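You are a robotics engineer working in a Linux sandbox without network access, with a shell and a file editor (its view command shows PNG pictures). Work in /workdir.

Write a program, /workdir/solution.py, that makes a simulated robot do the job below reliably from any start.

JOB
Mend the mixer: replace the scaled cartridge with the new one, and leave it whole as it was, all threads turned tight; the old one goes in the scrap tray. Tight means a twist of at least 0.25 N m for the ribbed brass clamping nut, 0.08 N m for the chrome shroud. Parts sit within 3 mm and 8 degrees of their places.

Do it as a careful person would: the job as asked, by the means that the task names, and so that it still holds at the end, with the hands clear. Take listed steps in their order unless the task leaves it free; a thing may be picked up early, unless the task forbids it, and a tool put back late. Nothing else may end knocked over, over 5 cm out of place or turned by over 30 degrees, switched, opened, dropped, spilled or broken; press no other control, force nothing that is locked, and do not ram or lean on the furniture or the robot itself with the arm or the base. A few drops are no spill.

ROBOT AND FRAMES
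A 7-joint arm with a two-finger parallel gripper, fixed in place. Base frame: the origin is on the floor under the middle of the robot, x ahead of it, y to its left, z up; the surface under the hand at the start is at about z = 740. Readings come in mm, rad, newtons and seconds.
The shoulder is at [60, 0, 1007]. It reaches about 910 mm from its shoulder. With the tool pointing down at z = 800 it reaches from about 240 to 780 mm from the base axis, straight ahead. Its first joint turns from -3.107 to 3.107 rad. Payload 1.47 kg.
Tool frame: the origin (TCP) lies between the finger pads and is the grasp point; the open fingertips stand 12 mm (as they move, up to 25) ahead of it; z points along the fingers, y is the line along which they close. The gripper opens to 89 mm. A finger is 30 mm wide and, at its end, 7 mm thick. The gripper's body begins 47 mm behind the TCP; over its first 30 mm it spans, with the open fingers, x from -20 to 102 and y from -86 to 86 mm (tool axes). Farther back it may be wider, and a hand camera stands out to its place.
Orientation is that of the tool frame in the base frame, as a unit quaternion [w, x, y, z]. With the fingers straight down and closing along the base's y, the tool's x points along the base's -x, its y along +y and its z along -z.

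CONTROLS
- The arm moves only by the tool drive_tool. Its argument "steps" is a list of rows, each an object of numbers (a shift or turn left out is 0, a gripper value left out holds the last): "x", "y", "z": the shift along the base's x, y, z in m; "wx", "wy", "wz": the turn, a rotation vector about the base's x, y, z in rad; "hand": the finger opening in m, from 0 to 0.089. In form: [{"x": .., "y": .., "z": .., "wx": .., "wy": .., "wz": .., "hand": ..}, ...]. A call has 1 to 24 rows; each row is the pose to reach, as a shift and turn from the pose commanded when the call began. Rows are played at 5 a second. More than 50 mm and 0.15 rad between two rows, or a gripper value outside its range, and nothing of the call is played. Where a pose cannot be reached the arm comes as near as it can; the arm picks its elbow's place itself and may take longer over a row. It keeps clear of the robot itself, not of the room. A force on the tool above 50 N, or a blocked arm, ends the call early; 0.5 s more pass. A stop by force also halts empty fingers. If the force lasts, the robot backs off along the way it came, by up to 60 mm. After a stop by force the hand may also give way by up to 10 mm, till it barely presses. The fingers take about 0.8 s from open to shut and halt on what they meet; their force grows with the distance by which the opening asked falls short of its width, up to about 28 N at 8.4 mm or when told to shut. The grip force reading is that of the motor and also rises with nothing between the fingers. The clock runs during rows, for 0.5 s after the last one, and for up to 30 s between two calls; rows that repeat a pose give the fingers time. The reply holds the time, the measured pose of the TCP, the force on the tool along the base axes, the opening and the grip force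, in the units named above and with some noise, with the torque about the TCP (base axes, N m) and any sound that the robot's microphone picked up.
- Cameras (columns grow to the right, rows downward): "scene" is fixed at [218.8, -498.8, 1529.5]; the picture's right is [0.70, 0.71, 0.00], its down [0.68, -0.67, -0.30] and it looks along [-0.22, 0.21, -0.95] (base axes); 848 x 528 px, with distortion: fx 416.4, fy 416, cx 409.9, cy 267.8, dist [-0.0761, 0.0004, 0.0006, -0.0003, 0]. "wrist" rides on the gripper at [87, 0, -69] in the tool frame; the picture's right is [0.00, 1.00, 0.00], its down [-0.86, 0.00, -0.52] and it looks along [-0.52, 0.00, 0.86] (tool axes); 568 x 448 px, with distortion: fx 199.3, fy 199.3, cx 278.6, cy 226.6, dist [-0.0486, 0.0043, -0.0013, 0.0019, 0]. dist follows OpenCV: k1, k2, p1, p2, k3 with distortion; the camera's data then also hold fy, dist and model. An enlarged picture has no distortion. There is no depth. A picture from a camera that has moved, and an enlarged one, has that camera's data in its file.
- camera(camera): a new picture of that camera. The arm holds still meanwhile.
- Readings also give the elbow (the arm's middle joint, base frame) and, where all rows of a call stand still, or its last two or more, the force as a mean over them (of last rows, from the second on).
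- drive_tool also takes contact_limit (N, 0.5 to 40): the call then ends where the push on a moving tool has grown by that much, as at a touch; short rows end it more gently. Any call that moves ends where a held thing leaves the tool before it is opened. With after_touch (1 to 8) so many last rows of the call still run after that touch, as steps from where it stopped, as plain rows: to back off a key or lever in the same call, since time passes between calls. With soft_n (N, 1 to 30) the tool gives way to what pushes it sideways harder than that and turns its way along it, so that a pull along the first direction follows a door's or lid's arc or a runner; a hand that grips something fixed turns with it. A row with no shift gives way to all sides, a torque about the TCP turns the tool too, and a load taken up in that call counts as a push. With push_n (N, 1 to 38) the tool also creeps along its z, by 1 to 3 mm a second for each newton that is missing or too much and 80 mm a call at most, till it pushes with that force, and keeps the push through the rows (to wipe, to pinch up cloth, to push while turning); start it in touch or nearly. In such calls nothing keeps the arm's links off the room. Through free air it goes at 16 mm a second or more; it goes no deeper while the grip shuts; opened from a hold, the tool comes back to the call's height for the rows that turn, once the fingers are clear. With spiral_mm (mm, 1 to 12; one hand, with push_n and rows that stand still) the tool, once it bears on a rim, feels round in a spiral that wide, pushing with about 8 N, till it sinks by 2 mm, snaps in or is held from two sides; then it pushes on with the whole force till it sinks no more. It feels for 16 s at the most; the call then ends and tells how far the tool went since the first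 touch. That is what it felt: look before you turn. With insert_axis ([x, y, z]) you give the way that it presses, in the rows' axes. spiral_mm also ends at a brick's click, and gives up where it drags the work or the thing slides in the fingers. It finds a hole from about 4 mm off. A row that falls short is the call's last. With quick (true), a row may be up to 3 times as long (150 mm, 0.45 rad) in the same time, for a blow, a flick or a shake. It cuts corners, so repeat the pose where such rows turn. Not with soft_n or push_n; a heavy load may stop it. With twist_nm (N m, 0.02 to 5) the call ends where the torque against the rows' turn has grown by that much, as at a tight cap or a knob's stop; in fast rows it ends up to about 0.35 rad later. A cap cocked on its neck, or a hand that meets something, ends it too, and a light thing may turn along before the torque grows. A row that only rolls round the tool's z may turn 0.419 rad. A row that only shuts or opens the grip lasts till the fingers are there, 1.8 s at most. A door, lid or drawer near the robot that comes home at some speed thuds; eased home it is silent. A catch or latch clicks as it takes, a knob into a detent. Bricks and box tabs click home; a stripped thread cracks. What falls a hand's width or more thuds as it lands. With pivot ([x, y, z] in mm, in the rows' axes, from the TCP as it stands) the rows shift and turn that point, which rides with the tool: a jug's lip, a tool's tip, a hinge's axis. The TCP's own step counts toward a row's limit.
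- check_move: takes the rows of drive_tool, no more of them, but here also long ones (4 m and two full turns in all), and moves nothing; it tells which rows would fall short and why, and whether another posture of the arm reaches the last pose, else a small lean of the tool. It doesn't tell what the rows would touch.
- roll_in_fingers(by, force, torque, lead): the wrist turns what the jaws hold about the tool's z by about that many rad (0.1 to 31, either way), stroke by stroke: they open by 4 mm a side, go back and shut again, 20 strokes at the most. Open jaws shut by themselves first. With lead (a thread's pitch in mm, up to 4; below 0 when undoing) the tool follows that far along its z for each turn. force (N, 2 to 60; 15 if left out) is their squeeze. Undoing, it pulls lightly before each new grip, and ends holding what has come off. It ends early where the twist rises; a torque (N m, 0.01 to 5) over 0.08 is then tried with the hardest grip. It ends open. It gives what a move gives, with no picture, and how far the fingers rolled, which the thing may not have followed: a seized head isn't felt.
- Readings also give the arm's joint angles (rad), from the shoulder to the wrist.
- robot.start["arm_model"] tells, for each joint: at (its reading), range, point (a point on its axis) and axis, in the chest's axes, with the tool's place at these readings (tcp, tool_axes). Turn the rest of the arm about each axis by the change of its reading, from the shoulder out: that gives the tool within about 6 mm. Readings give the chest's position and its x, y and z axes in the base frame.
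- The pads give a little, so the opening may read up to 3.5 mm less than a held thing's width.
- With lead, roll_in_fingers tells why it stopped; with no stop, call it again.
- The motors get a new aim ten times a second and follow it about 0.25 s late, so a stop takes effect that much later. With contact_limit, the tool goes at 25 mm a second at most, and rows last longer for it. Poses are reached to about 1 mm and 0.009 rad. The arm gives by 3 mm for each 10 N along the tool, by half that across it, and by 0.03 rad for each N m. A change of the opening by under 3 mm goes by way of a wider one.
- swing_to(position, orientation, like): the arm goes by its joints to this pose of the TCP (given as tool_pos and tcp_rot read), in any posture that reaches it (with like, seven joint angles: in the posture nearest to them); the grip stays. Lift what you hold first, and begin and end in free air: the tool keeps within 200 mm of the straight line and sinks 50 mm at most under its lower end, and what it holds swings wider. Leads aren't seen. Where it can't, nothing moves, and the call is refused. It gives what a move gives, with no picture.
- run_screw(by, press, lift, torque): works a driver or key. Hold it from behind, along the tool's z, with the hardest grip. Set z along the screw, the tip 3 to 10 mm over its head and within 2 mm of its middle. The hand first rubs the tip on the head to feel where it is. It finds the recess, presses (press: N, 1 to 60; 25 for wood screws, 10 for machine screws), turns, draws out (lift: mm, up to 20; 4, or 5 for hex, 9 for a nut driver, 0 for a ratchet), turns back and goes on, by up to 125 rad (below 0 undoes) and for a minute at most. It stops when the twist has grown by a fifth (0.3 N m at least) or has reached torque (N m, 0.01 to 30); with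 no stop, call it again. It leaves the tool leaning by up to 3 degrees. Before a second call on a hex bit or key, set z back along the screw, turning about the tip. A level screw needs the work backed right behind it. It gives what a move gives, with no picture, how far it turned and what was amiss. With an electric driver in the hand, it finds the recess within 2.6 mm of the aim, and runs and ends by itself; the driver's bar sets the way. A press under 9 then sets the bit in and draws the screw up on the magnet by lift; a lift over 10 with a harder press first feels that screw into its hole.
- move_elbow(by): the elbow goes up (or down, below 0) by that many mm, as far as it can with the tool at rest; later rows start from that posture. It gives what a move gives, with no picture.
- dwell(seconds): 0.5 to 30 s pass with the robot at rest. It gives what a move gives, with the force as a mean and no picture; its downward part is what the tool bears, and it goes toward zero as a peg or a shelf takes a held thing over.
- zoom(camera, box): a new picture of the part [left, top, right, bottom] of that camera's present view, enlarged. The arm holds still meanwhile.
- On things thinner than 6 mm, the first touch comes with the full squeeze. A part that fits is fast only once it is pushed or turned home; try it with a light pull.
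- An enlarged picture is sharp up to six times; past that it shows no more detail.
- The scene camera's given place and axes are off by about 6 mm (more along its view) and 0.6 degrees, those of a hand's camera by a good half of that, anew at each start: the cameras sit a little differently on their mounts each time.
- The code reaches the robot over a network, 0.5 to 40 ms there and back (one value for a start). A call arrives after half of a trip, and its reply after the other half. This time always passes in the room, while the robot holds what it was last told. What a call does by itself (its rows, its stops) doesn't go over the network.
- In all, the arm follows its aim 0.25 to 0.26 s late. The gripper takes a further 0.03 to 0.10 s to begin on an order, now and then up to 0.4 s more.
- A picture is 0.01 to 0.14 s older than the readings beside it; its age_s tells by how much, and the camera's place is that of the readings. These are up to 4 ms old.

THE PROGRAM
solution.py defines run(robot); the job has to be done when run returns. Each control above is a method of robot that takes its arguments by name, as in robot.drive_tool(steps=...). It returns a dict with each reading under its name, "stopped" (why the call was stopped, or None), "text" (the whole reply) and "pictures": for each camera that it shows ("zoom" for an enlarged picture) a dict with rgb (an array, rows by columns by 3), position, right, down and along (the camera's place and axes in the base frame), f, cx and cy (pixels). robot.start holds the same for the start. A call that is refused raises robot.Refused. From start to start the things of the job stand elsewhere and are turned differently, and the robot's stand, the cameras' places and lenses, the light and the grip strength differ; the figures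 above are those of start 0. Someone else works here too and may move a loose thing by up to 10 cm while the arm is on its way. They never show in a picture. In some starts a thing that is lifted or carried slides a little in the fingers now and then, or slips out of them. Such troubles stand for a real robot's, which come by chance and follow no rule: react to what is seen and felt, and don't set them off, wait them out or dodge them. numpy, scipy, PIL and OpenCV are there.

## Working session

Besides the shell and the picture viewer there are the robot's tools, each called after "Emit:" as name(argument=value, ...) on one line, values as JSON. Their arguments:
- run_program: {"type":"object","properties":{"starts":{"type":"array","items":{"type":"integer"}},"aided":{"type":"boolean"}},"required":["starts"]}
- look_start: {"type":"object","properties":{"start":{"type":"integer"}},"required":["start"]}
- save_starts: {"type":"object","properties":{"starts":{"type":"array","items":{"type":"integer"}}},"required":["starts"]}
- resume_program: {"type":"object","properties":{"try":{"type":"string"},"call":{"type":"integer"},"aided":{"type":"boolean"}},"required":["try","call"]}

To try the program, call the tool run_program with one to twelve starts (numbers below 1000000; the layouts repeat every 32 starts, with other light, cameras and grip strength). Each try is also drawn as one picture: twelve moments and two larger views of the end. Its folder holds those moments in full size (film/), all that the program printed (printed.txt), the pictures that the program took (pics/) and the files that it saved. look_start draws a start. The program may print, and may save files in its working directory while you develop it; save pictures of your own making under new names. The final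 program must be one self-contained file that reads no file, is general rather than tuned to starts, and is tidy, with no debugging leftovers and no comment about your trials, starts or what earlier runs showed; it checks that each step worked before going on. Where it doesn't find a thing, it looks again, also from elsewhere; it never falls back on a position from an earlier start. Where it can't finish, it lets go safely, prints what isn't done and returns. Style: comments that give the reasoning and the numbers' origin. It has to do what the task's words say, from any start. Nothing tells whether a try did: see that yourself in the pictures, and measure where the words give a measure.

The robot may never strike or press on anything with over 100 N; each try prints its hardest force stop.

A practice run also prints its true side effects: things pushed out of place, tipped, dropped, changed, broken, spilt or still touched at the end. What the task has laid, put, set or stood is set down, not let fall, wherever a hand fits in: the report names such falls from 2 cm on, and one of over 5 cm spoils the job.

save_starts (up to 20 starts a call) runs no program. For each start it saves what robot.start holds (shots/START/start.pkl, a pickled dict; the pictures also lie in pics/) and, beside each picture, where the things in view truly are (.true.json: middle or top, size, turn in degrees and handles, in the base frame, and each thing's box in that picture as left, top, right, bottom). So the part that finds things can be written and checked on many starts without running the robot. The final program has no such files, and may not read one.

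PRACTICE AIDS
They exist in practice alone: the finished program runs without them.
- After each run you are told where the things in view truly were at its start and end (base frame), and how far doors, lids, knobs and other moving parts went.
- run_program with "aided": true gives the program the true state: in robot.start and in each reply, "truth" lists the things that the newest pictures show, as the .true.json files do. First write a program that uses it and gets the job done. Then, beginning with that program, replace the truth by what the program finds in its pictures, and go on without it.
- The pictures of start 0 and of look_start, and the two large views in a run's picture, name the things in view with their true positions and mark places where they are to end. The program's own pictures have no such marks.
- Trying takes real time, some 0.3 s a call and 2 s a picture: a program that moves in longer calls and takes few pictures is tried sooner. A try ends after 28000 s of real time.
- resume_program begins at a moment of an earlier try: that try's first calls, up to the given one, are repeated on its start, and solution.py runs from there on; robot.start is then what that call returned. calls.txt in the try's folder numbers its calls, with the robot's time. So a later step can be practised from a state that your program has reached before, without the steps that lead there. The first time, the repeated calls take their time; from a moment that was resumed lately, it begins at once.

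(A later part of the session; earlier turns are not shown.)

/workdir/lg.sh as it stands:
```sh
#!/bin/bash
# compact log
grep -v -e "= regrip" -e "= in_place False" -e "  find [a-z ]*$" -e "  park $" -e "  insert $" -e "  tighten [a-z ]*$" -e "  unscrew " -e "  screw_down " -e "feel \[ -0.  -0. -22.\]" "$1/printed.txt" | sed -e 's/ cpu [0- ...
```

```bash
cd /workdir && ./lg.sh runs/028_start13 200 | grep -v "row 1'\]" | sed -n '/put_on lever True/,$p' | sed -n '41,110p'; grep -m3 "feel SHORT" runs/028_start13/printed.txt | cut -c1-420
```

```text
1080.3 #435 = look_on_table lever 0.58 [456.9 -390.5 761.8] yaw -137.6 tilt 90.0 | err [-0.2 1.6 0.2] ttilt 90 dyaw 0.4
1099.2 #439 = pick op 44.7 tool [463.2 -398.1 777.8] tilt 25 roll -0.04
1103.8 #441 = look_in_hand 0.52 grip [0.2 -0.1 14.3] [460. -394. 852.8] yaw -138.8 tilt 98.2 | err [-0.6 1.7 0.2] ttilt 97 dyaw -0.8
1121.5 #447 = set_down [127.6 -490. 764.1] tilt 63
1121.5 #447 put_on lever False
1136.1 #452 = look_on_table lever 0.59 [124.4 -498. 740.] yaw -152.8 tilt 0.0 | err [-0. -0.1 -0.] ttilt 0 dyaw 1.2
1143.6 #453 elbow -0.48 -> -0.21 tool moved [0. -0.1 0.4]
1160.6 #460 = pick op 43.2 tool [124.3 -497.5 765.7] tilt 0 roll 0.56
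1166.8 #462 elbow -1.16 -> -0.30 tool moved [0.1 -0.4 0.4]
1169.4 #464 elbow -0.52 -> -0.52 tool moved [0. 0.1 -0.1]
1172.2 #465 TEXT ['out of reach, approached as far as the arm can: row 10 (row 10: joint 6 at its end (1 is at the shoulder); short by 9.0 mm and 0.122 rad)'] from [125.1 -497.1 937.2] at [161.9 -540.
lever: the arm fell short
1173.1 #466 free_hand 
1190.8 #472 = set_down [249.8 -465.5 765.8] tilt 0
1191.9 #473 put_on lever False
1193.0 #474 elbow -0.55 -> -0.34 tool moved [0.1 0. 0.2]
1203.0 #478 elbow -1.23 -> -0.53 tool moved [0.1 -0.4 0.5]
1212.7 #481 = look_on_table lever 0.66 [249.9 -466.4 740.] yaw 22.5 tilt 0.0 | err [0.3 -0.4 -0.] ttilt 0 dyaw 0.5
1224.1 #482 elbow -0.48 -> -0.22 tool moved [0.2 0.4 -0.2]
1238.1 #486 = pick op 43.2 tool [249.9 -466.4 766.5] tilt 0 roll 0.88
1244.1 #488 elbow -1.21 -> -0.59 tool moved [0.2 -0.2 0.2]
1246.9 #490 elbow -0.66 -> -0.38 tool moved [0.2 -0.4 0.4]
1248.3 #491 TEXT ['out of reach, approached as far as the arm can: row 3 (row 3: joint 6 at its end (1 is at the shoulder); short by 12.0 mm and 0.035 rad)'] from [249. -465.8 938.1] at [251.6 -514.9 
lever: the arm fell short
1248.3 #491 free_hand 
1269.2 #498 = set_down [249.7 -465. 766.6] tilt 0
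1270.3 #499 put_on lever False
1271.6 #500 elbow -0.49 -> -0.19 tool moved [0.2 -0.1 0.1]
1283.3 #504 elbow -1.29 -> -0.39 tool moved [-0.4 -0.3 -0.1]
1285.8 #507 elbow -0.54 -> -0.31 tool moved [0. -0.2 0.5]
1295.7 #510 = look_on_table lever 0.63 [251.4 -466.1 740.] yaw -157.8 tilt 0.0 | err [-0.1 -0.9 0.] ttilt 0 dyaw 0.2
1306.5 #511 elbow -0.50 -> -0.18 tool moved [-0.6 0. 0.3]
1322.1 #516 = pick op 43.7 tool [251.4 -465.8 765.9] tilt 0 roll 0.88
1326.2 #517 SLIP lever from [251.4 -465.8 765.9] at [251.1 -466.1 845.5] mixer [250. -615.] stopped in row 18: the held thing left the tool; the commanded pose is now the measured one
lever: the part slipped out of the fingers
1326.2 #517 free_hand 
1330.8 #520 put_on lever False
1332.2 #521 elbow -1.22 -> -0.61 tool moved [0.4 0.4 -0.5]
1349.8 #528 elbow -1.34 -> -0.43 tool moved [-0.9 -0.2 -0.1]
1354.3 #530 = candidates [array([277., -464.])]
1362.3 #531 elbow -0.45 -> -0.45 tool moved [0. 0.1 0.]
1371.0 #535 elbow -0.47 -> -0.47 tool moved [0.1 0. 0.]
1380.7 #538 = look_on_table lever 0.60 [272.7 -462.8 740.] yaw -165.0 tilt 0.0 | err [-0.9 -0.2 -0.] ttilt 0 dyaw 0.0
1391.2 #539 elbow -1.29 -> -0.59 tool moved [-0.4 -0.2 -0.2]
1406.6 #544 = pick op 43.4 tool [272.7 -463. 765.6] tilt 0 roll -1.69
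1412.4 #546 elbow -0.51 -> -0.20 tool moved [-0.2 -0.1 0.1]
1415.0 #548 elbow -0.47 -> -0.47 tool moved [-0.2 0. -0.3]
1417.9 #549 TEXT ['out of reach, approached as far as the arm can: row 12 (row 12: joint 6 at its end (1 is at the shoulder); short by 6.0 mm and 0.122 rad)'] from [273.3 -462.2 936.3] at [268.5 -509.
1418.9 #550 TEXT ['out of reach, approached as far as the arm can: row 2 (row 2: joint 6 at its end (1 is at the shoulder); short by 7.0 mm and 0.105 rad)'] from [268.5 -509.6 935.3] at [266.3 -512.4 
lever: the arm fell short
1418.9 #550 free_hand 
1424.3 #552 elbow -0.72 -> -0.72 tool moved [0. 0. 0.]
1438.1 #557 = set_down [249.7 -464.7 765.6] tilt 0
1439.3 #558 put_on lever False
1440.9 #559 elbow -1.04 -> -0.16 tool moved [-0.4 -0.5 0.]
1450.6 #563 elbow -0.47 -> -0.11 tool moved [-0.7 -0.3 -1.1]
1460.3 #566 = look_on_table lever 0.65 [249.6 -465.9 740.] yaw 22.1 tilt 0.0 | err [0.1 -0.1 0.] ttilt 0 dyaw 0.1
1470.2 #567 elbow -1.28 -> -0.49 tool moved [-1. 0.1 0.6]
1472.3 #569 elbow -0.55 -> -0.55 tool moved [-0.1 0. -0.1]
1481.7 #572 elbow -0.46 -> -0.46 tool moved [0.1 0.1 -0.1]
1488.9 #575 = pick op 43.7 tool [249.6 -465.2 765.9] tilt 0 roll -1.89
1494.6 #577 elbow -0.52 -> -0.21 tool moved [0.2 -0.1 0.1]
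1497.2 #579 elbow -0.49 -> -0.49 tool moved [0. 0.1 -0.1]
1498.4 #580 TEXT ['out of reach, approached as far as the arm can: row 3 (row 3: joint 6 at its end (1 is at the shoulder); short by 10.0 mm and 0.017 rad)'] from [250.6 -464.7 937.6] at [252.4 -515.7
lever: the arm fell short
1498.4 #580 free_hand 
1503.4 #582 elbow -0.53 -> -0.53 tool moved [0.2 0. 0.4]
1519.5 #588 = set_down [249.7 -465.6 766.] tilt 0
1520.6 #589 put_on lever False
1522.0 #590 elbow -1.13 -> -0.56 tool moved [0.2 -0.3 0.4]
```

View /workdir/runs/028_start13/film.png

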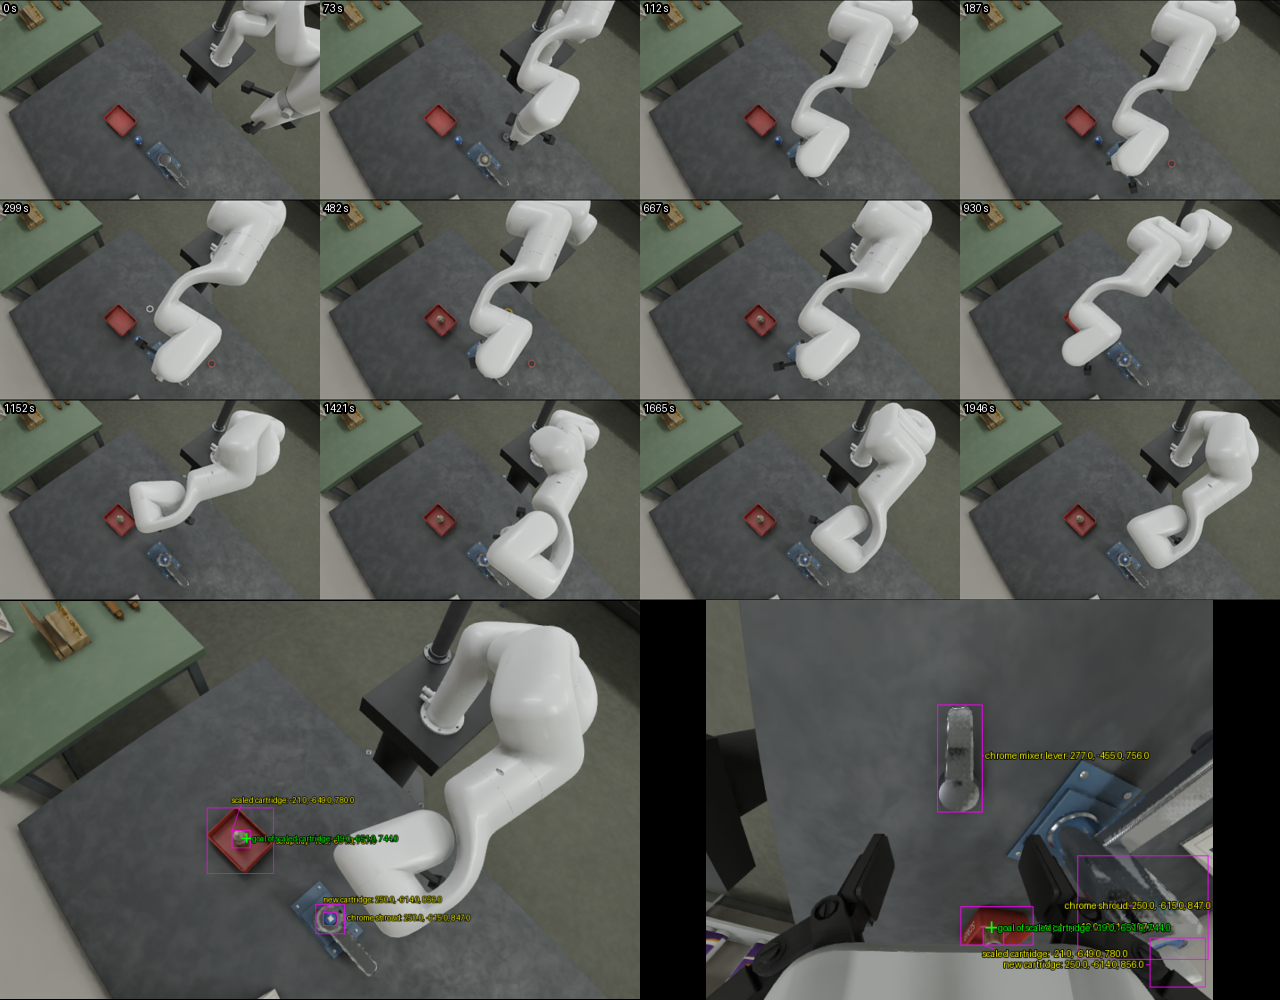

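```bash
cd /workdir && ls && wc -l src/*.py && cat build.sh
```

```text
__pycache__
aid1.py
aidlib.py
build.sh
data
dev
devlib.py
dv.py
ed.py
exp.py
keep.sh
lay.py
lay2.py
lg.sh
mont.py
o8.txt
pics
pl.py
reach.py
runs
shots
show.sh
solution.py
src
start0
survey.py
t1.py
t10.py
t11.py
t12.py
t13.py
t14.py
t15.py
t16.py
t17.py
t18.py
t19.py
t2.py
t20.py
t21.py
t22.py
t23.py
t24.py
t25.py
t26.py
t27.py
t28.py
t29.py
t3.py
t30.py
t31.py
t32.py
t33.py
t34.py
t35.py
t36.py
t37.py
t38.py
t4.py
t40.py
t41.py
t42.py
t43.py
t44.py
t45.py
t46.py
t47.py
t47b.py
t48.py
t5.py
t6.py
t7.py
t8.py
t9.py
tq.py
v
   98 src/a_base.py
  164 src/b_view.py
  205 src/c_shape.py
   73 src/c_shape_plate.py
  178 src/d_arm.py
  173 src/e_parts.py
  335 src/f_find.py
  415 src/g_job.py
 1641 total
#!/bin/bash
# build.sh [dev files]: src/*.py (+ dev extras) -> solution.py
cd /workdir; cat src/*.py "$@" > solution.py; python3 -m py_compile solution.py
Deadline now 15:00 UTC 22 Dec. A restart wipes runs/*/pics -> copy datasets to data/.
Rivets fitted: (63,33) z 746.55, residual 0.06mm, but plate pose differs 1-2mm/0.3deg from truth at random per start (cause not known yet).
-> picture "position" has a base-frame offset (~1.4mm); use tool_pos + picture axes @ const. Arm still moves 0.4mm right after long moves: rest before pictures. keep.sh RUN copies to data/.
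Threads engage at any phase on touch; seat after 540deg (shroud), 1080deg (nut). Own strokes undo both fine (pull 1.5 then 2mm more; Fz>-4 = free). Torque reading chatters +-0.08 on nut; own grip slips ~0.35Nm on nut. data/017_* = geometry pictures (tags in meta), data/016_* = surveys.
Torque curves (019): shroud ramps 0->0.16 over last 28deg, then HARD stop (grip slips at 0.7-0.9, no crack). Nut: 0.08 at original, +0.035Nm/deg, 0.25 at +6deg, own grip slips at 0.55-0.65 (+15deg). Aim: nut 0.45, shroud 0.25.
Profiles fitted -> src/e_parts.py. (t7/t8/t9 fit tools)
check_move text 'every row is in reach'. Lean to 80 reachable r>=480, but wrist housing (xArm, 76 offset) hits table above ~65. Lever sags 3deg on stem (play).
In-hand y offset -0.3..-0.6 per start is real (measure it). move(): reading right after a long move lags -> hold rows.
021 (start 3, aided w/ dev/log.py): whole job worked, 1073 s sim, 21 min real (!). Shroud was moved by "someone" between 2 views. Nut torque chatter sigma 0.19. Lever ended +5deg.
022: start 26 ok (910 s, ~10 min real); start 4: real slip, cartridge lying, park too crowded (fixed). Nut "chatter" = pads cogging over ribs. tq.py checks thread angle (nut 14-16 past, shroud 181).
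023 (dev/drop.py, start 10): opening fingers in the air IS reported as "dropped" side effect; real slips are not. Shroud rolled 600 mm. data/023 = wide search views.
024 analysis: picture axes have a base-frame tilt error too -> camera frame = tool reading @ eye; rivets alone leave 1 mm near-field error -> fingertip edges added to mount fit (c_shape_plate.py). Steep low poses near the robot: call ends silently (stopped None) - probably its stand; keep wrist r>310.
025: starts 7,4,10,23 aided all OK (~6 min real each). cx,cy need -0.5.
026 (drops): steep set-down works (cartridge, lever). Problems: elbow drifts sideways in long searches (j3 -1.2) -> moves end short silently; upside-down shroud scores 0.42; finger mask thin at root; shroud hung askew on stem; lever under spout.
```

```bash
cd /workdir && cat src/a_base.py src/d_arm.py
```

```text
import contextlib
import math

import cv2
import numpy as np
from scipy import ndimage, optimize
from scipy.spatial import cKDTree
from scipy.spatial.transform import Rotation

# Lengths are in mm, angles in rad, places in the base frame.
SHOULDER = np.array([60.0, 0.0])
TABLE = 740.0
UP = np.array([0.0, 0.0, 1.0])
STILL = np.zeros(3)


class Trouble(Exception):
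    """A step did not work out."""


class Lost(Trouble):
    """A thing is nowhere to be seen, so there is no use in trying again."""


def wrap(angle, period=2 * math.pi):
    return (angle + period / 2) % period - period / 2


def unit(angle):
    return np.array([math.cos(angle), math.sin(angle)])


def bearing(vector):
    return math.atan2(vector[1], vector[0])


def at(xy, z):
    return np.array([xy[0], xy[1], z], float)


def length(vector):
    return float(np.linalg.norm(vector))


def turned(rotvec):
    return Rotation.from_rotvec(rotvec).as_matrix()


def rotvec_of(matrix):
    return Rotation.from_matrix(matrix).as_rotvec()


class Pose:
    """A frame: its origin and, as columns, its axes."""

    def __init__(self, origin, axes=np.eye(3)):
        self.origin, self.axes = np.array(origin, float), axes

    @classmethod
    def upright(cls, xy, z, yaw=0.0):
        return cls(at(xy, z), turned(UP * yaw))

    def __matmul__(self, other):
        return Pose(self.place(other.origin), self.axes @ other.axes)

    def inverse(self):
        return Pose(-self.origin @ self.axes, self.axes.T)

    def place(self, points):
        return points @ self.axes.T + self.origin

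    def local(self, points):
        return (points - self.origin) @ self.axes

    def moved(self, shift, turn=STILL):
        """Shifted, and turned about its own origin, along the outer axes."""
        return Pose(self.origin + shift, turned(turn) @ self.axes)

    def lifted(self, by):
        return self.moved(UP * by)

    @property
    def xy(self):
        return self.origin[:2]

    @property
    def z(self):
        return self.origin[2]

    @property
    def yaw(self):
        return bearing(self.axes[:, 0])

    @property
    def tilt(self):
        return math.acos(min(1.0, abs(self.axes[2, 2])))


# ---------------------------------------------------------------- the arm

def hand_at(xy, z, heading, pitch=0.0):
    """The tool with its fingers down and its camera side towards `heading`, then tipped
    about the closing line so that the camera side rises by `pitch`."""
    return Pose(at(xy, z), turned(UP * heading) @ np.diag([1.0, -1.0, -1.0]) @ turned([0, pitch, 0]))


def outward(xy):
    return bearing(xy - SHOULDER)


def roll_of(tool):
    """The angle of the last joint, which ends at 3.05 to either side."""
    return wrap(outward(tool.xy) - tool.yaw)


def wrist_of(tool):
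    """By the arm's model the wrist lies 247 behind the TCP and 76 off the tool's axis, towards the robot."""
    out, ahead = at(unit(outward(tool.xy)), 0), tool.axes[:, 2]
    aside = out - (out @ ahead) * ahead
    return tool.origin - 247 * ahead - 76 * aside / length(aside)


def stretch(tool):
    """Above 0 the pose is too far: the straight arm holds the wrist 644 from the shoulder, and 7 are kept in hand."""
    return length(wrist_of(tool) - at(SHOULDER, 1007)) - 637


def reachable(tool):
    """The arm also keeps a low wrist off its own stand, a plate of 300 x 350 about [10, 45]."""
    wrist = wrist_of(tool)
    off_stand = wrist[2] > 890 or length(np.maximum(np.abs(wrist[:2] - [10, 45]) - [150, 175], 0)) > 100
    return off_stand and stretch(tool) <= 0 and length(tool.xy - SHOULDER) > 240 and abs(roll_of(tool)) < 2.85


def within_reach(tool):
    """The pose, drawn in or pushed out as far as the arm needs it."""
    out = at(unit(outward(tool.xy)), 0)
    tool = tool.moved(out * max(0.0, 270 - length(tool.xy - SHOULDER)))
    while stretch(tool) > 0 and length(tool.xy - SHOULDER) > 300:
        tool = tool.moved(-out * max(stretch(tool), 1.0))
    return tool


def way(start, goal, roll, step=45):
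    """Poses a row apart from start to goal, on an arc round the shoulder that keeps away from the robot."""
    radii = length(start.xy - SHOULDER), length(goal.xy - SHOULDER)
    swing = wrap(outward(goal.xy) - outward(start.xy))
    turn = wrap(goal.yaw - start.yaw)
    # The last joint ends short of half a turn to either side: go the long way round if need be.
    if abs(roll + swing - turn) > math.pi and abs(turn) > 0.1:
        turn -= math.copysign(2 * math.pi, turn)
    tip = rotvec_of(turned(-UP * turn) @ goal.axes @ start.axes.T)
    if abs(turn) + length(tip) < 0.005:
        # Any turn lands anew with an error of this size, a mere shift does better.
        turn, tip = 0.0, STILL

    def pose(t):
        xy = SHOULDER + np.interp(t, [0, 1], radii) * unit(outward(start.xy) + t * swing)
        return Pose(at(xy, start.z + t * (goal.z - start.z)), turned(UP * turn * t) @ turned(tip * t) @ start.axes)

    distance = math.hypot(radii[1] - radii[0], swing * max(radii), goal.z - start.z)
    # Eased at both ends, the middle rows are a quarter longer than the mean; a row may turn 0.15.
    count = max(1, math.ceil(1.25 * max(distance / step, (abs(turn) + length(tip)) / 0.14)))
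    times = np.arange(count + 1) / count
    return [pose(t) for t in times - np.sin(2 * math.pi * times) / (8 * math.pi)]


class Arm:
    """The robot's calls in mm and poses, with the newest readings."""

    # The arm creeps on after a move; after two more rows its readings and pictures agree.
    LINGER = 2

    def __init__(self, robot):
        self.robot = robot
        self.mount = np.zeros(6)
        self.read(robot.start)
        self.lens = robot.start["pictures"]["wrist"]
        self.eye = self.tool.inverse() @ camera_frame(self.lens)

    def read(self, reply):
        w, x, y, z = reply["tcp_rot"]
        self.tool = Pose(reply["tool_pos"], Rotation.from_quat([x, y, z, w]).as_matrix())
        self.force = np.array(reply.get("mean force", reply["ft_force"]), float)
        self.twist = reply["ft_torque"][2]
        self.opening = reply["opening"]
        self.swivel, self.roll = reply["joint angles"][2], reply["joint angles"][6]
        self.stopped = reply["stopped"] or ""

    def call(self, control, **arguments):
        try:
            return getattr(self.robot, control)(**arguments)
        except self.robot.Refused as refusal:
            raise Trouble(f"{control} was refused: {refusal}")

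    def act(self, control, **arguments):
        self.read(self.call(control, **arguments))
        if "held thing" in self.stopped:
            raise Trouble("the part slipped out of the fingers")

    def play(self, rows, opening=None, **options):
        """Rows of (shift, turn), both counted from where the call begins."""
        steps = [dict(zip(("x", "y", "z", "wx", "wy", "wz"), map(float, (*(shift / 1000), *turn))))
                 for shift, turn in rows]
        if opening is not None:
            for step in steps:
                step["hand"] = float(np.clip(opening, 0, 89)) / 1000
        self.act("drive_tool", steps=steps, **options)

    def raise_elbow(self):
        """Each roll of the hand swivels the elbow a little to one side. Left so, it would sink
        over the table, and the reach and the last joint's angle would differ from the model's."""
        if abs(self.swivel) > 0.45:
            self.act("move_elbow", by=300)

    def rest(self, rows=2, opening=None, **options):
        """Rows that stand still: they give the fingers time and the force as a mean."""
        self.play([(STILL, STILL)] * rows, opening, **options)

    def shift(self, by, step=40, **options):
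        count = max(1, math.ceil(length(by) / step))
        self.play([(by * min(k / count, 1), STILL) for k in range(1, count + 1 + self.LINGER)], **options)

    def feel(self, by, newtons, step=5):
        """Goes at 25 mm/s or less; true if it touched something on the way."""
        calls = math.ceil(length(by) / (22 * step))
        for _ in range(calls):
            self.shift(by / calls, step, contact_limit=newtons)
            if self.stopped:
                return True
        return False

    def move(self, goal, opening=None, step=45):
        path = way(self.tool, goal, self.roll, step)
        path += path[-1:] * self.LINGER
        for k in range(0, len(path) - 1, 24):
            base = path[k]
            self.play([(p.origin - base.origin, rotvec_of(p.axes @ base.axes.T)) for p in path[k + 1:k + 25]], opening)
            if self.stopped:
                raise Trouble(f"the arm was stopped: {self.stopped}")
        # A row that falls short ends a call without a stop.
        if length(goal.origin - self.tool.origin) > 20:
            raise Trouble("the arm fell short")

    def settle(self, goal, within=0.8):
        """To a near pose. A move lands within about 0.7 mm and 0.009 rad; a few corrections halve that."""
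        for _ in range(2):
            if length(rotvec_of(goal.axes @ self.tool.axes.T)) > 0.02 * within:
                self.move(goal)
        for _ in range(3):
            if length(goal.origin - self.tool.origin) > within:
                self.shift(goal.origin - self.tool.origin)
        if length(goal.origin - self.tool.origin) > 3:
            raise Trouble("the arm does not reach the place")

    def view(self, picture):
        # The frame given with a picture has an error that does not turn with the hand; the tool's has none.
        return View(picture, self.tool @ self.eye, self.mount, self.tool, self.opening)

    def look(self):
        return self.view(self.call("camera", camera="wrist")["pictures"]["wrist"])

    def zoom(self, points):
        """An enlarged picture that holds the points; six times is the most that is sharp."""
        camera = Camera(self.lens, self.tool @ self.eye, self.mount)
        size = np.array([camera.width, camera.height])
        pixels = camera.project(points)
        pixels = np.clip(pixels[pixels[:, 0] > -1e3], 0, size)
        if not len(pixels):
            return self.look()
        half = size / 2 * np.clip(np.max(np.ptp(pixels, axis=0) / size), 1 / 6, 0.99)
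        middle = np.clip((pixels.min(0) + pixels.max(0)) / 2, half, size - half)
        box = [int(v) for v in (*(middle - half), *(middle + half))]
        return self.view(self.call("zoom", camera="wrist", box=box)["pictures"]["zoom"])
```

```bash
cd /workdir && cat src/g_job.py | head -420
```

```text
# ---------------------------------------------------------------- the job

PITCH = 1.5
# A stroke rolls the last joint from -STROKE to STROKE or back, short of its ends at 3.05.
STROKE = 2.6
# A part that is caught on an edge stays 10 mm short of its place or more, one on top of its thread 5 at most.
CAUGHT = 7.5
# Tipped any farther, the wrist would come within 30 mm of the table.
STEEPEST = math.radians(63)
# The finger's half width: a tipped finger reaches lower by its corner.
FINGER = 15.0


class Mender:
    def __init__(self, robot):
        self.arm, self.bench = Arm(robot), Bench()
        self.pilot = Pilot(self.arm, self.bench)
        self.finder = Finder(self.pilot)
        # Tool poses that could not be reached, for something unseen was in the way.
        self.blocked = []

    # -------- taking and setting down

    def grips(self, part):
        """(cost, tool pose, width) for each way to take the part as it rests. One that does not
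        stand is taken with the camera side low, so that tipping the hand turns it by a quarter."""
        pose, shape = part.pose, part.shape
        axis = pose.axes[:, 2]
        headings = outward(pose.xy) + np.arange(-11, 12) * math.pi / 12
        width = part.width
        if part.lying:
            headings = bearing(axis) + np.array([0, math.pi])
            width = 35 if shape is CARTRIDGE else width
        elif shape is LEVER:
            # Standing, it is held across the handle; turned over, along it, which lets it tip onto its edge.
            headings = pose.yaw + np.array([0, math.pi]) + (0 if part.upright else math.pi / 2)
        for heading in headings:
            for pitch in np.radians(np.arange(0 if part.upright else -25, 41, 5)):
                ahead = hand_at(pose.xy, 0, heading, pitch).axes[:, 2]
                corner = FINGER * abs(math.sin(pitch))
                if part.upright:
                    tips = pose.place(UP * (part.bite + corner))
                    cost = pitch
                elif part.lying:
                    tips = pose.place(UP * part.waist) + 7 * ahead
                    cost = pitch + (0 if axis[:2] @ unit(heading) > 0 else 3)
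                else:
                    tips = pose.place(UP * (shape.height - 8 - corner))
                    cost = pitch
                tool = hand_at(tips[:2], tips[2], heading, pitch).moved(-tips_ahead(width) * ahead)
                if reachable(tool):
                    yield cost, tool, width

    def pick(self, part, for_seat=False):
        """Takes the part, in a way that leaves the hand room and, if so wished, lets it go on to its seat."""
        arm, bench = self.arm, self.bench
        on_mixer = bench.on_mixer(part)
        obstacles = bench.obstacles(but=part)
        if on_mixer:
            obstacles = obstacles[np.linalg.norm(obstacles[:, :2] - bench.mixer.xy, axis=1) > 45]
        choices = []
        for cost, tool, width in self.grips(part):
            spread = min(width + 16, 89)
            cost += max(0, 12 - hand_gap(tool, spread, obstacles)) + 0.02 * abs(roll_of(tool) - arm.roll)
            # Where the fingers have met something before, they had better close along another line.
            cost += sum(2 * (tool.axes[:, 1] @ other.axes[:, 1]) ** 2
                        for other in self.blocked if length(tool.origin - other.origin) < 15)
            if for_seat:
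                cost += 0 if reachable(bench.seat(part) @ part.pose.inverse() @ tool) else 1
            choices.append((cost, tool, width, spread))
        if not choices:
            raise Lost(f"the {part.name} is out of reach")
        _, tool, width, spread = min(choices, key=lambda choice: choice[0])
        top = max(part.pose.place(part.shape.cloud)[:, 2].max(), STEM_TOP if on_mixer else 0)
        above = self.backed_off(tool, max(top + 8, FREE), spread)
        self.pilot.go(above, spread)
        arm.settle(above, 2)
        if arm.feel(tool.origin - arm.tool.origin, 5):
            self.blocked.append(tool)
            raise Trouble(f"the fingers met something on their way to the {part.name}")
        arm.settle(tool)
        self.close(width, part)
        bench.held, bench.grip, bench.held_width = part, arm.tool.inverse() @ part.pose, width

    def backed_off(self, tool, level, opening):
        """The pose above `tool` at which hand and load are at `level`; a far one is drawn in along the fingers."""
        above = self.pilot.raised(tool, level, opening)
        if stretch(above) > 0:
            above = tool.moved(tool.axes[:, 2] * (above.z - tool.z) / tool.axes[2, 2])
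        return within_reach(above)

    def close(self, width, part):
        self.arm.rest(2, 0)
        self.check_width(width, part)

    def check_width(self, width, part):
        """Pads and ribs make the reading differ by about 1 mm; anything else in the fingers differs more."""
        if abs(self.arm.opening - width) > 2.5:
            raise Trouble(f"the fingers do not hold the {part.name}")

    def rise(self, level):
        """Straight up till hand and load are at `level`, without tearing at anything."""
        above = self.backed_off(self.arm.tool, level, self.arm.opening)
        if self.arm.feel(above.origin - self.arm.tool.origin, 15):
            raise Trouble("something holds the hand down")

    def lift(self):
        bench = self.bench
        bench.held.pose = self.arm.tool @ bench.grip
        self.rise(HOVER if bench.on_mixer(bench.held) else FREE)
        self.check_width(bench.held_width, bench.held)

    def release(self):
        """Opens, notes where the part was left, and takes the hand up and away from it."""
        arm, bench = self.arm, self.bench
        part = bench.held
        part.pose, bench.held = arm.tool @ bench.grip, None
        arm.rest(2, min(arm.opening + 14, 89))
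        if arm.tool.tilt > 0.8:
            arm.shift(-35 * arm.tool.axes[:, 2], step=8)
        top = part.pose.place(part.shape.cloud)[:, 2].max()
        arm.move(self.backed_off(arm.tool, max(top + 10, HOVER if bench.on_mixer(part) else FREE), arm.opening), step=25)

    def landing(self, xy, floor, heading, pitch):
        """The tool pose that has the held part's middle over xy and brings it, or a finger, down on `floor`."""
        bench = self.bench
        tool = hand_at(xy, 0, heading, pitch)
        middle = (tool @ bench.grip).place(bench.held.shape.middle)
        return tool.moved(at(xy - middle[:2], floor - bench.lowest(tool, self.arm.opening)))

    def set_down(self, tool):
        """Lowers the held part till it is felt to stand, and lets go."""
        arm = self.arm
        self.pilot.go(self.backed_off(tool, FREE, arm.opening))
        self.check_width(self.bench.held_width, self.bench.held)
        # A part that has slid in the fingers touches up to 12 mm early; anything higher is an obstacle.
        if arm.feel(tool.lifted(12).origin - arm.tool.origin, 4):
            self.blocked.append(tool)
            raise Trouble("something is in the way on the table")
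        if not arm.feel(-22 * UP, 2.5, step=2):
            self.blocked.append(tool)
            raise Trouble(f"the {self.bench.held.name} did not touch down")
        self.release()

    def lean_of_load(self):
        """By how much the hand must tip to have the held part stand upright."""
        axis = self.bench.grip.axes[:, 2]
        return wrap(math.atan2(axis[0], -axis[2]) - 2) + 2

    def park(self):
        """Sets the held part down on free table near the mixer, as nearly upright as the hand can tip.
        What lacks up to 20 degrees falls into place; one that is upside down gets there in two goes."""
        bench = self.bench
        pitch, stands = self.lean_of_load(), True
        while pitch > STEEPEST + 0.35:
            pitch, stands = pitch - math.pi / 2, False
        pitch = min(pitch, STEEPEST)
        obstacles = bench.obstacles()
        tree = cKDTree(obstacles[obstacles[:, 2] < FREE, :2])
        # Parts stay 70 clear of the table's front edge.
        spots = bench.table.place(grid([480, 160, 0], 20) - [0, 110, 0])[:, :2]
        choices = []
        for xy in spots:
            # Up to 590 the hand can come back to the part, even tipped back for another go.
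            if not 350 < length(xy - SHOULDER) < 590:
                continue
            if tree.query(xy)[0] < 45 or any(length(xy - other.xy) < 80 for other in self.blocked):
                continue
            for turn in ([0] if abs(pitch) > 0.2 else [-math.pi / 2, math.pi / 2]):
                tool = self.landing(xy, TABLE, outward(xy) + turn, pitch)
                # 55 round it lets the fingers back in from any side; for another go the hand's body needs room too.
                gap = tree.query((tool @ bench.grip).place(bench.held.shape.cloud)[:, :2])[0].min()
                lack = max(0, (55 if stands else 130) - gap)
                lack += 2 * max(0, 20 - hand_gap(tool, self.arm.opening + 14, obstacles))
                cost = 20 * lack + abs(length(xy - bench.mixer.xy) - 150) + 5 * abs(roll_of(tool) - self.arm.roll)
                if reachable(tool):
                    choices.append((cost, tool))
        if not choices:
            raise Trouble("there is no free place on the table")
        self.set_down(min(choices, key=lambda choice: choice[0])[1])

    # -------- threads

    def turn(self, angle, step=0.4, rise=0.0, **options):
        """Rolls about the mixer's axis, above 0 undoing, and follows the thread's pitch."""
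        count = math.ceil(abs(angle) / step)
        angles = [angle * min(k / count, 1) for k in range(1, count + 1 + Arm.LINGER)]
        self.arm.play([(UP * (rise + PITCH * a / (2 * math.pi)), UP * a) for a in angles], **options)

    def regrip(self, part, roll):
        """Opens, rolls the last joint to `roll` and grips again, square on the axis."""
        arm, bench = self.arm, self.bench
        bench.held, part.pose = None, bench.seat(part)
        place = part.pose.place(UP * (part.bite + tips_ahead(part.width)))
        count = math.ceil(abs(arm.roll - roll) / 0.4) + 1
        shares = np.minimum(np.arange(count + 1 + Arm.LINGER) / count, 1)
        arm.play([(t * (place - arm.tool.origin), t * UP * (arm.roll - roll)) for t in shares], part.width + 12)
        arm.settle(hand_at(place, place[2], arm.tool.yaw))
        self.close(part.width, part)
        bench.held, bench.grip = part, arm.tool.inverse() @ part.pose

    def unscrew(self, part):
        """The shroud has 1.5 turns of thread and the nut 3, and a stroke makes 0.8."""
        arm = self.arm
        part.tightened = False
        for _ in range(8):
            # 1.2 mm of stretch is a pull of 3 N, which lifts the part off the end of its thread.
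            self.turn(max(arm.roll + STROKE, 0.1), rise=1.2)
            if not arm.feel(8 * UP, 4, step=1):
                return
            self.regrip(part, STROKE)
        raise Trouble(f"the {part.name} does not come off its thread")

    def screw_down(self, part):
        for _ in range(9):
            self.regrip(part, -STROKE)
            # It is pressed on by 1 mm, 3 N. In rows of 0.15 the turn ends 10 degrees after
            # the twist has risen, which both threads bear.
            for press in (1.0, 0.0):
                self.turn(0.1 - STROKE, step=0.15, rise=-press, twist_nm=0.5 * part.twist)
                if self.arm.stopped:
                    if self.tighten(part):
                        return
                    break
        raise Trouble(f"the {part.name} does not get tight")

    def tighten(self, part):
        """Turns on by 2 degrees at a time till the thread has borne the twist in two readings, or half as much
        again in one: they rise and fall as the pads slip over the ribs. For a weak grip 0.85 of the aim will do,
        which is still over what the job asks."""
        twists = [0.0]
        for count in range(18):
            self.turn(-0.035)
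            twists = sorted(twists + [self.arm.twist])
            if max(twists[-2], twists[-1] / 1.5) > part.twist * (1 if count < 12 else 0.85):
                part.tightened = True
                break
        return part.tightened

    # -------- onto and off the mixer

    def on_thread(self, part):
        return part.twist > 0 and self.bench.on_mixer(part) and part.pose.z < part.seat + CAUGHT

    def draw_off(self, part):
        self.pick(part)
        if self.on_thread(part):
            self.unscrew(part)
        self.lift()

    def insert(self):
        """Lowers the held part into its place, or onto the top of its thread."""
        arm, bench = self.arm, self.bench
        part = bench.held
        seat = bench.seat(part)
        if part.key is None:
            # A round part keeps the turn it had, unless the last joint cannot give it.
            seat = seat if reachable(seat @ bench.grip.inverse()) else seat @ Pose.upright([0, 0], 0, math.pi)

        def holding(z, shift=STILL, turn=0.0):
            return Pose.upright(seat.xy + shift[:2], z, seat.yaw + turn) @ bench.grip.inverse()

        def short():
            return (arm.tool @ bench.grip).z - part.seat

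        # The fits have under 1 mm of play. The spiral's 8 N would tip a thin ring
        # in the fingers, so that is tried a little to each side instead.
        thin = part.waist is None
        for attempt, turn in enumerate((0.0, 0.05, -0.05, 0.0, 0.1, -0.1)):
            shift = at(unit(2.4 * attempt), 0) * 0.8 * (thin and attempt > 0)
            turn *= part.key is not None
            self.pilot.go(holding(HOVER))
            self.finder.look_in_hand()
            arm.settle(holding(HOVER, shift, turn), 0.5)
            touched = arm.feel(holding(part.entry, shift, turn).origin - arm.tool.origin, 3)
            arm.settle(holding(part.seat + short() + 2 * touched, shift, turn), 0.35)
            if not arm.feel(-8 * UP, 3, step=1):
                arm.feel(-(short() + 4) * UP, 3, step=2.5)
            if short() > CAUGHT and not thin:
                arm.rest(3, push_n=10, spiral_mm=3)
            if short() < CAUGHT:
                break
            self.lift()
        else:
            raise Trouble(f"the {part.name} does not go on")
        if part.key is not None:
            # Cartridge and lever are a push fit.
            arm.rest(3, push_n=15)
        part.pose = arm.tool @ bench.grip

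    def in_place(self, part):
        """Within 2.5 mm and 7 degrees, where the job allows 3 and 8; and tight if it has a thread."""
        off = self.bench.seat(part).inverse() @ part.pose
        turn = 0.0 if part.key is None else abs(off.yaw)
        return length(off.origin) < 2.5 and max(off.tilt, turn) < 0.122 and (part.tightened or not part.twist)

    # -------- the steps; each call does what is due as things stand, and tells whether the step is done

    def take_off(self, part, fresh):
        if not fresh:
            self.finder.find(part)
        if self.bench.on_mixer(part):
            self.draw_off(part)
            self.finder.look_in_hand()
            self.park()
        return True

    def scrap(self, part, fresh):
        bench = self.bench
        if not (fresh and bench.on_mixer(part)):
            self.finder.find(part)
            self.finder.find_tray()
            if bench.in_tray(part):
                return True
        self.draw_off(part)
        self.finder.find_tray()
        self.finder.look_in_hand()
        obstacles = bench.obstacles()
        level = wrap(self.lean_of_load(), math.pi / 2)
        # It need not stand, so the hand may tip as far as a distant tray needs it.
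        tools = [(pitch, self.landing(bench.tray.xy, TRAY_FLOOR, outward(bench.tray.xy) + turn, level + pitch))
                 for turn in np.arange(-5, 6) * math.pi / 6 for pitch in np.radians(np.arange(0, 46, 5))]
        choices = [(pitch + max(0, 12 - hand_gap(tool, self.arm.opening + 14, obstacles))
                    + 0.02 * abs(roll_of(tool) - self.arm.roll), tool) for pitch, tool in tools if reachable(tool)]
        if not choices:
            raise Lost("the scrap tray is out of reach")
        self.set_down(min(choices, key=lambda choice: choice[0])[1])
        return False

    def put_on(self, part, fresh):
        bench = self.bench
        self.finder.find(part)
        if self.in_place(part):
            return True
        if not bench.on_mixer(part):
            self.pick(part, for_seat=True)
            self.lift()
        elif self.on_thread(part) and not part.tightened:
            self.pick(part)
            self.screw_down(part)
            self.release()
            return False
        else:
            self.draw_off(part)
        at_seat = bench.seat(part) @ bench.grip.inverse()
        if not bench.grip.tilt < 0.15 or bench.grip.axes[2, 2] > 0 or not (part.key is None or reachable(at_seat)):
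            self.finder.look_in_hand()
            self.park()
            return False
        self.insert()
        if part.twist:
            self.screw_down(part)
        self.release()
        return False

    def still_holds(self):
        """Whether there is still something in the fingers; notes where the part is, or was last."""
        arm, bench = self.arm, self.bench
        if bench.held:
            bench.held.pose = arm.tool @ bench.grip
            # What has fallen needs a moment to come to rest, and the fingers to shut on nothing.
            with contextlib.suppress(Trouble):
                arm.rest(8, 0)
            bench.held, bench.held_width = bench.held if arm.opening > 3 else None, arm.opening
        return bench.held is not None

    def free_hand(self):
        """After a trouble: sets down what is still held, at worst right below, and takes the hand up."""
        arm, bench = self.arm, self.bench
        with contextlib.suppress(Trouble):
            if self.still_holds():
                self.lift()
                self.park()
        with contextlib.suppress(Trouble):
            if self.still_holds():
                arm.feel(UP * (TABLE - 5 - bench.lowest(arm.tool, arm.opening)), 3)
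                bench.held.pose = arm.tool @ bench.grip
        bench.held = None
        with contextlib.suppress(Trouble):
            arm.rest(2, min(arm.opening + 14, 89))
            self.rise(HOVER if bench.mixer and length(arm.tool.xy - bench.mixer.xy) < 60 else FREE)

    def see_through(self, step, part):
        """Standing a fallen part up takes up to three goes, so fourteen leave room for several troubles."""
        for attempt in range(14):
            try:
                if step(part, attempt == 0):
                    return
            except Lost:
                raise
            except Trouble as trouble:
                print(f"{part.name}: {trouble}")
                self.free_hand()
        raise Trouble("it did not work in fourteen goes")

    def mend(self):
        bench = self.bench
        steps = [(f"take off the {part.name}", self.take_off, part) for part in bench.cover]
        steps.append((f"put the {bench.old.name} in the scrap tray", self.scrap, bench.old))
        steps += [(f"fit the {part.name}", self.put_on, part) for part in [bench.new] + bench.cover[::-1]]
        steps.append((f"check that the {bench.old.name} is in the tray", self.scrap, bench.old))
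        try:
            self.finder.survey()
            while steps:
                self.see_through(*steps[0][1:])
                steps.pop(0)
            self.pilot.go(self.pilot.lookout(bench.mixer.xy - 150 * unit(outward(bench.mixer.xy)), 1000, self.arm.tool.yaw), 89)
            print("The mixer is mended.")
        except Trouble as trouble:
            self.free_hand()
            print(f"Stopped: {trouble}. Not done: {'; '.join(step[0] for step in steps)}.")


def run(robot):
    Mender(robot).mend()
```

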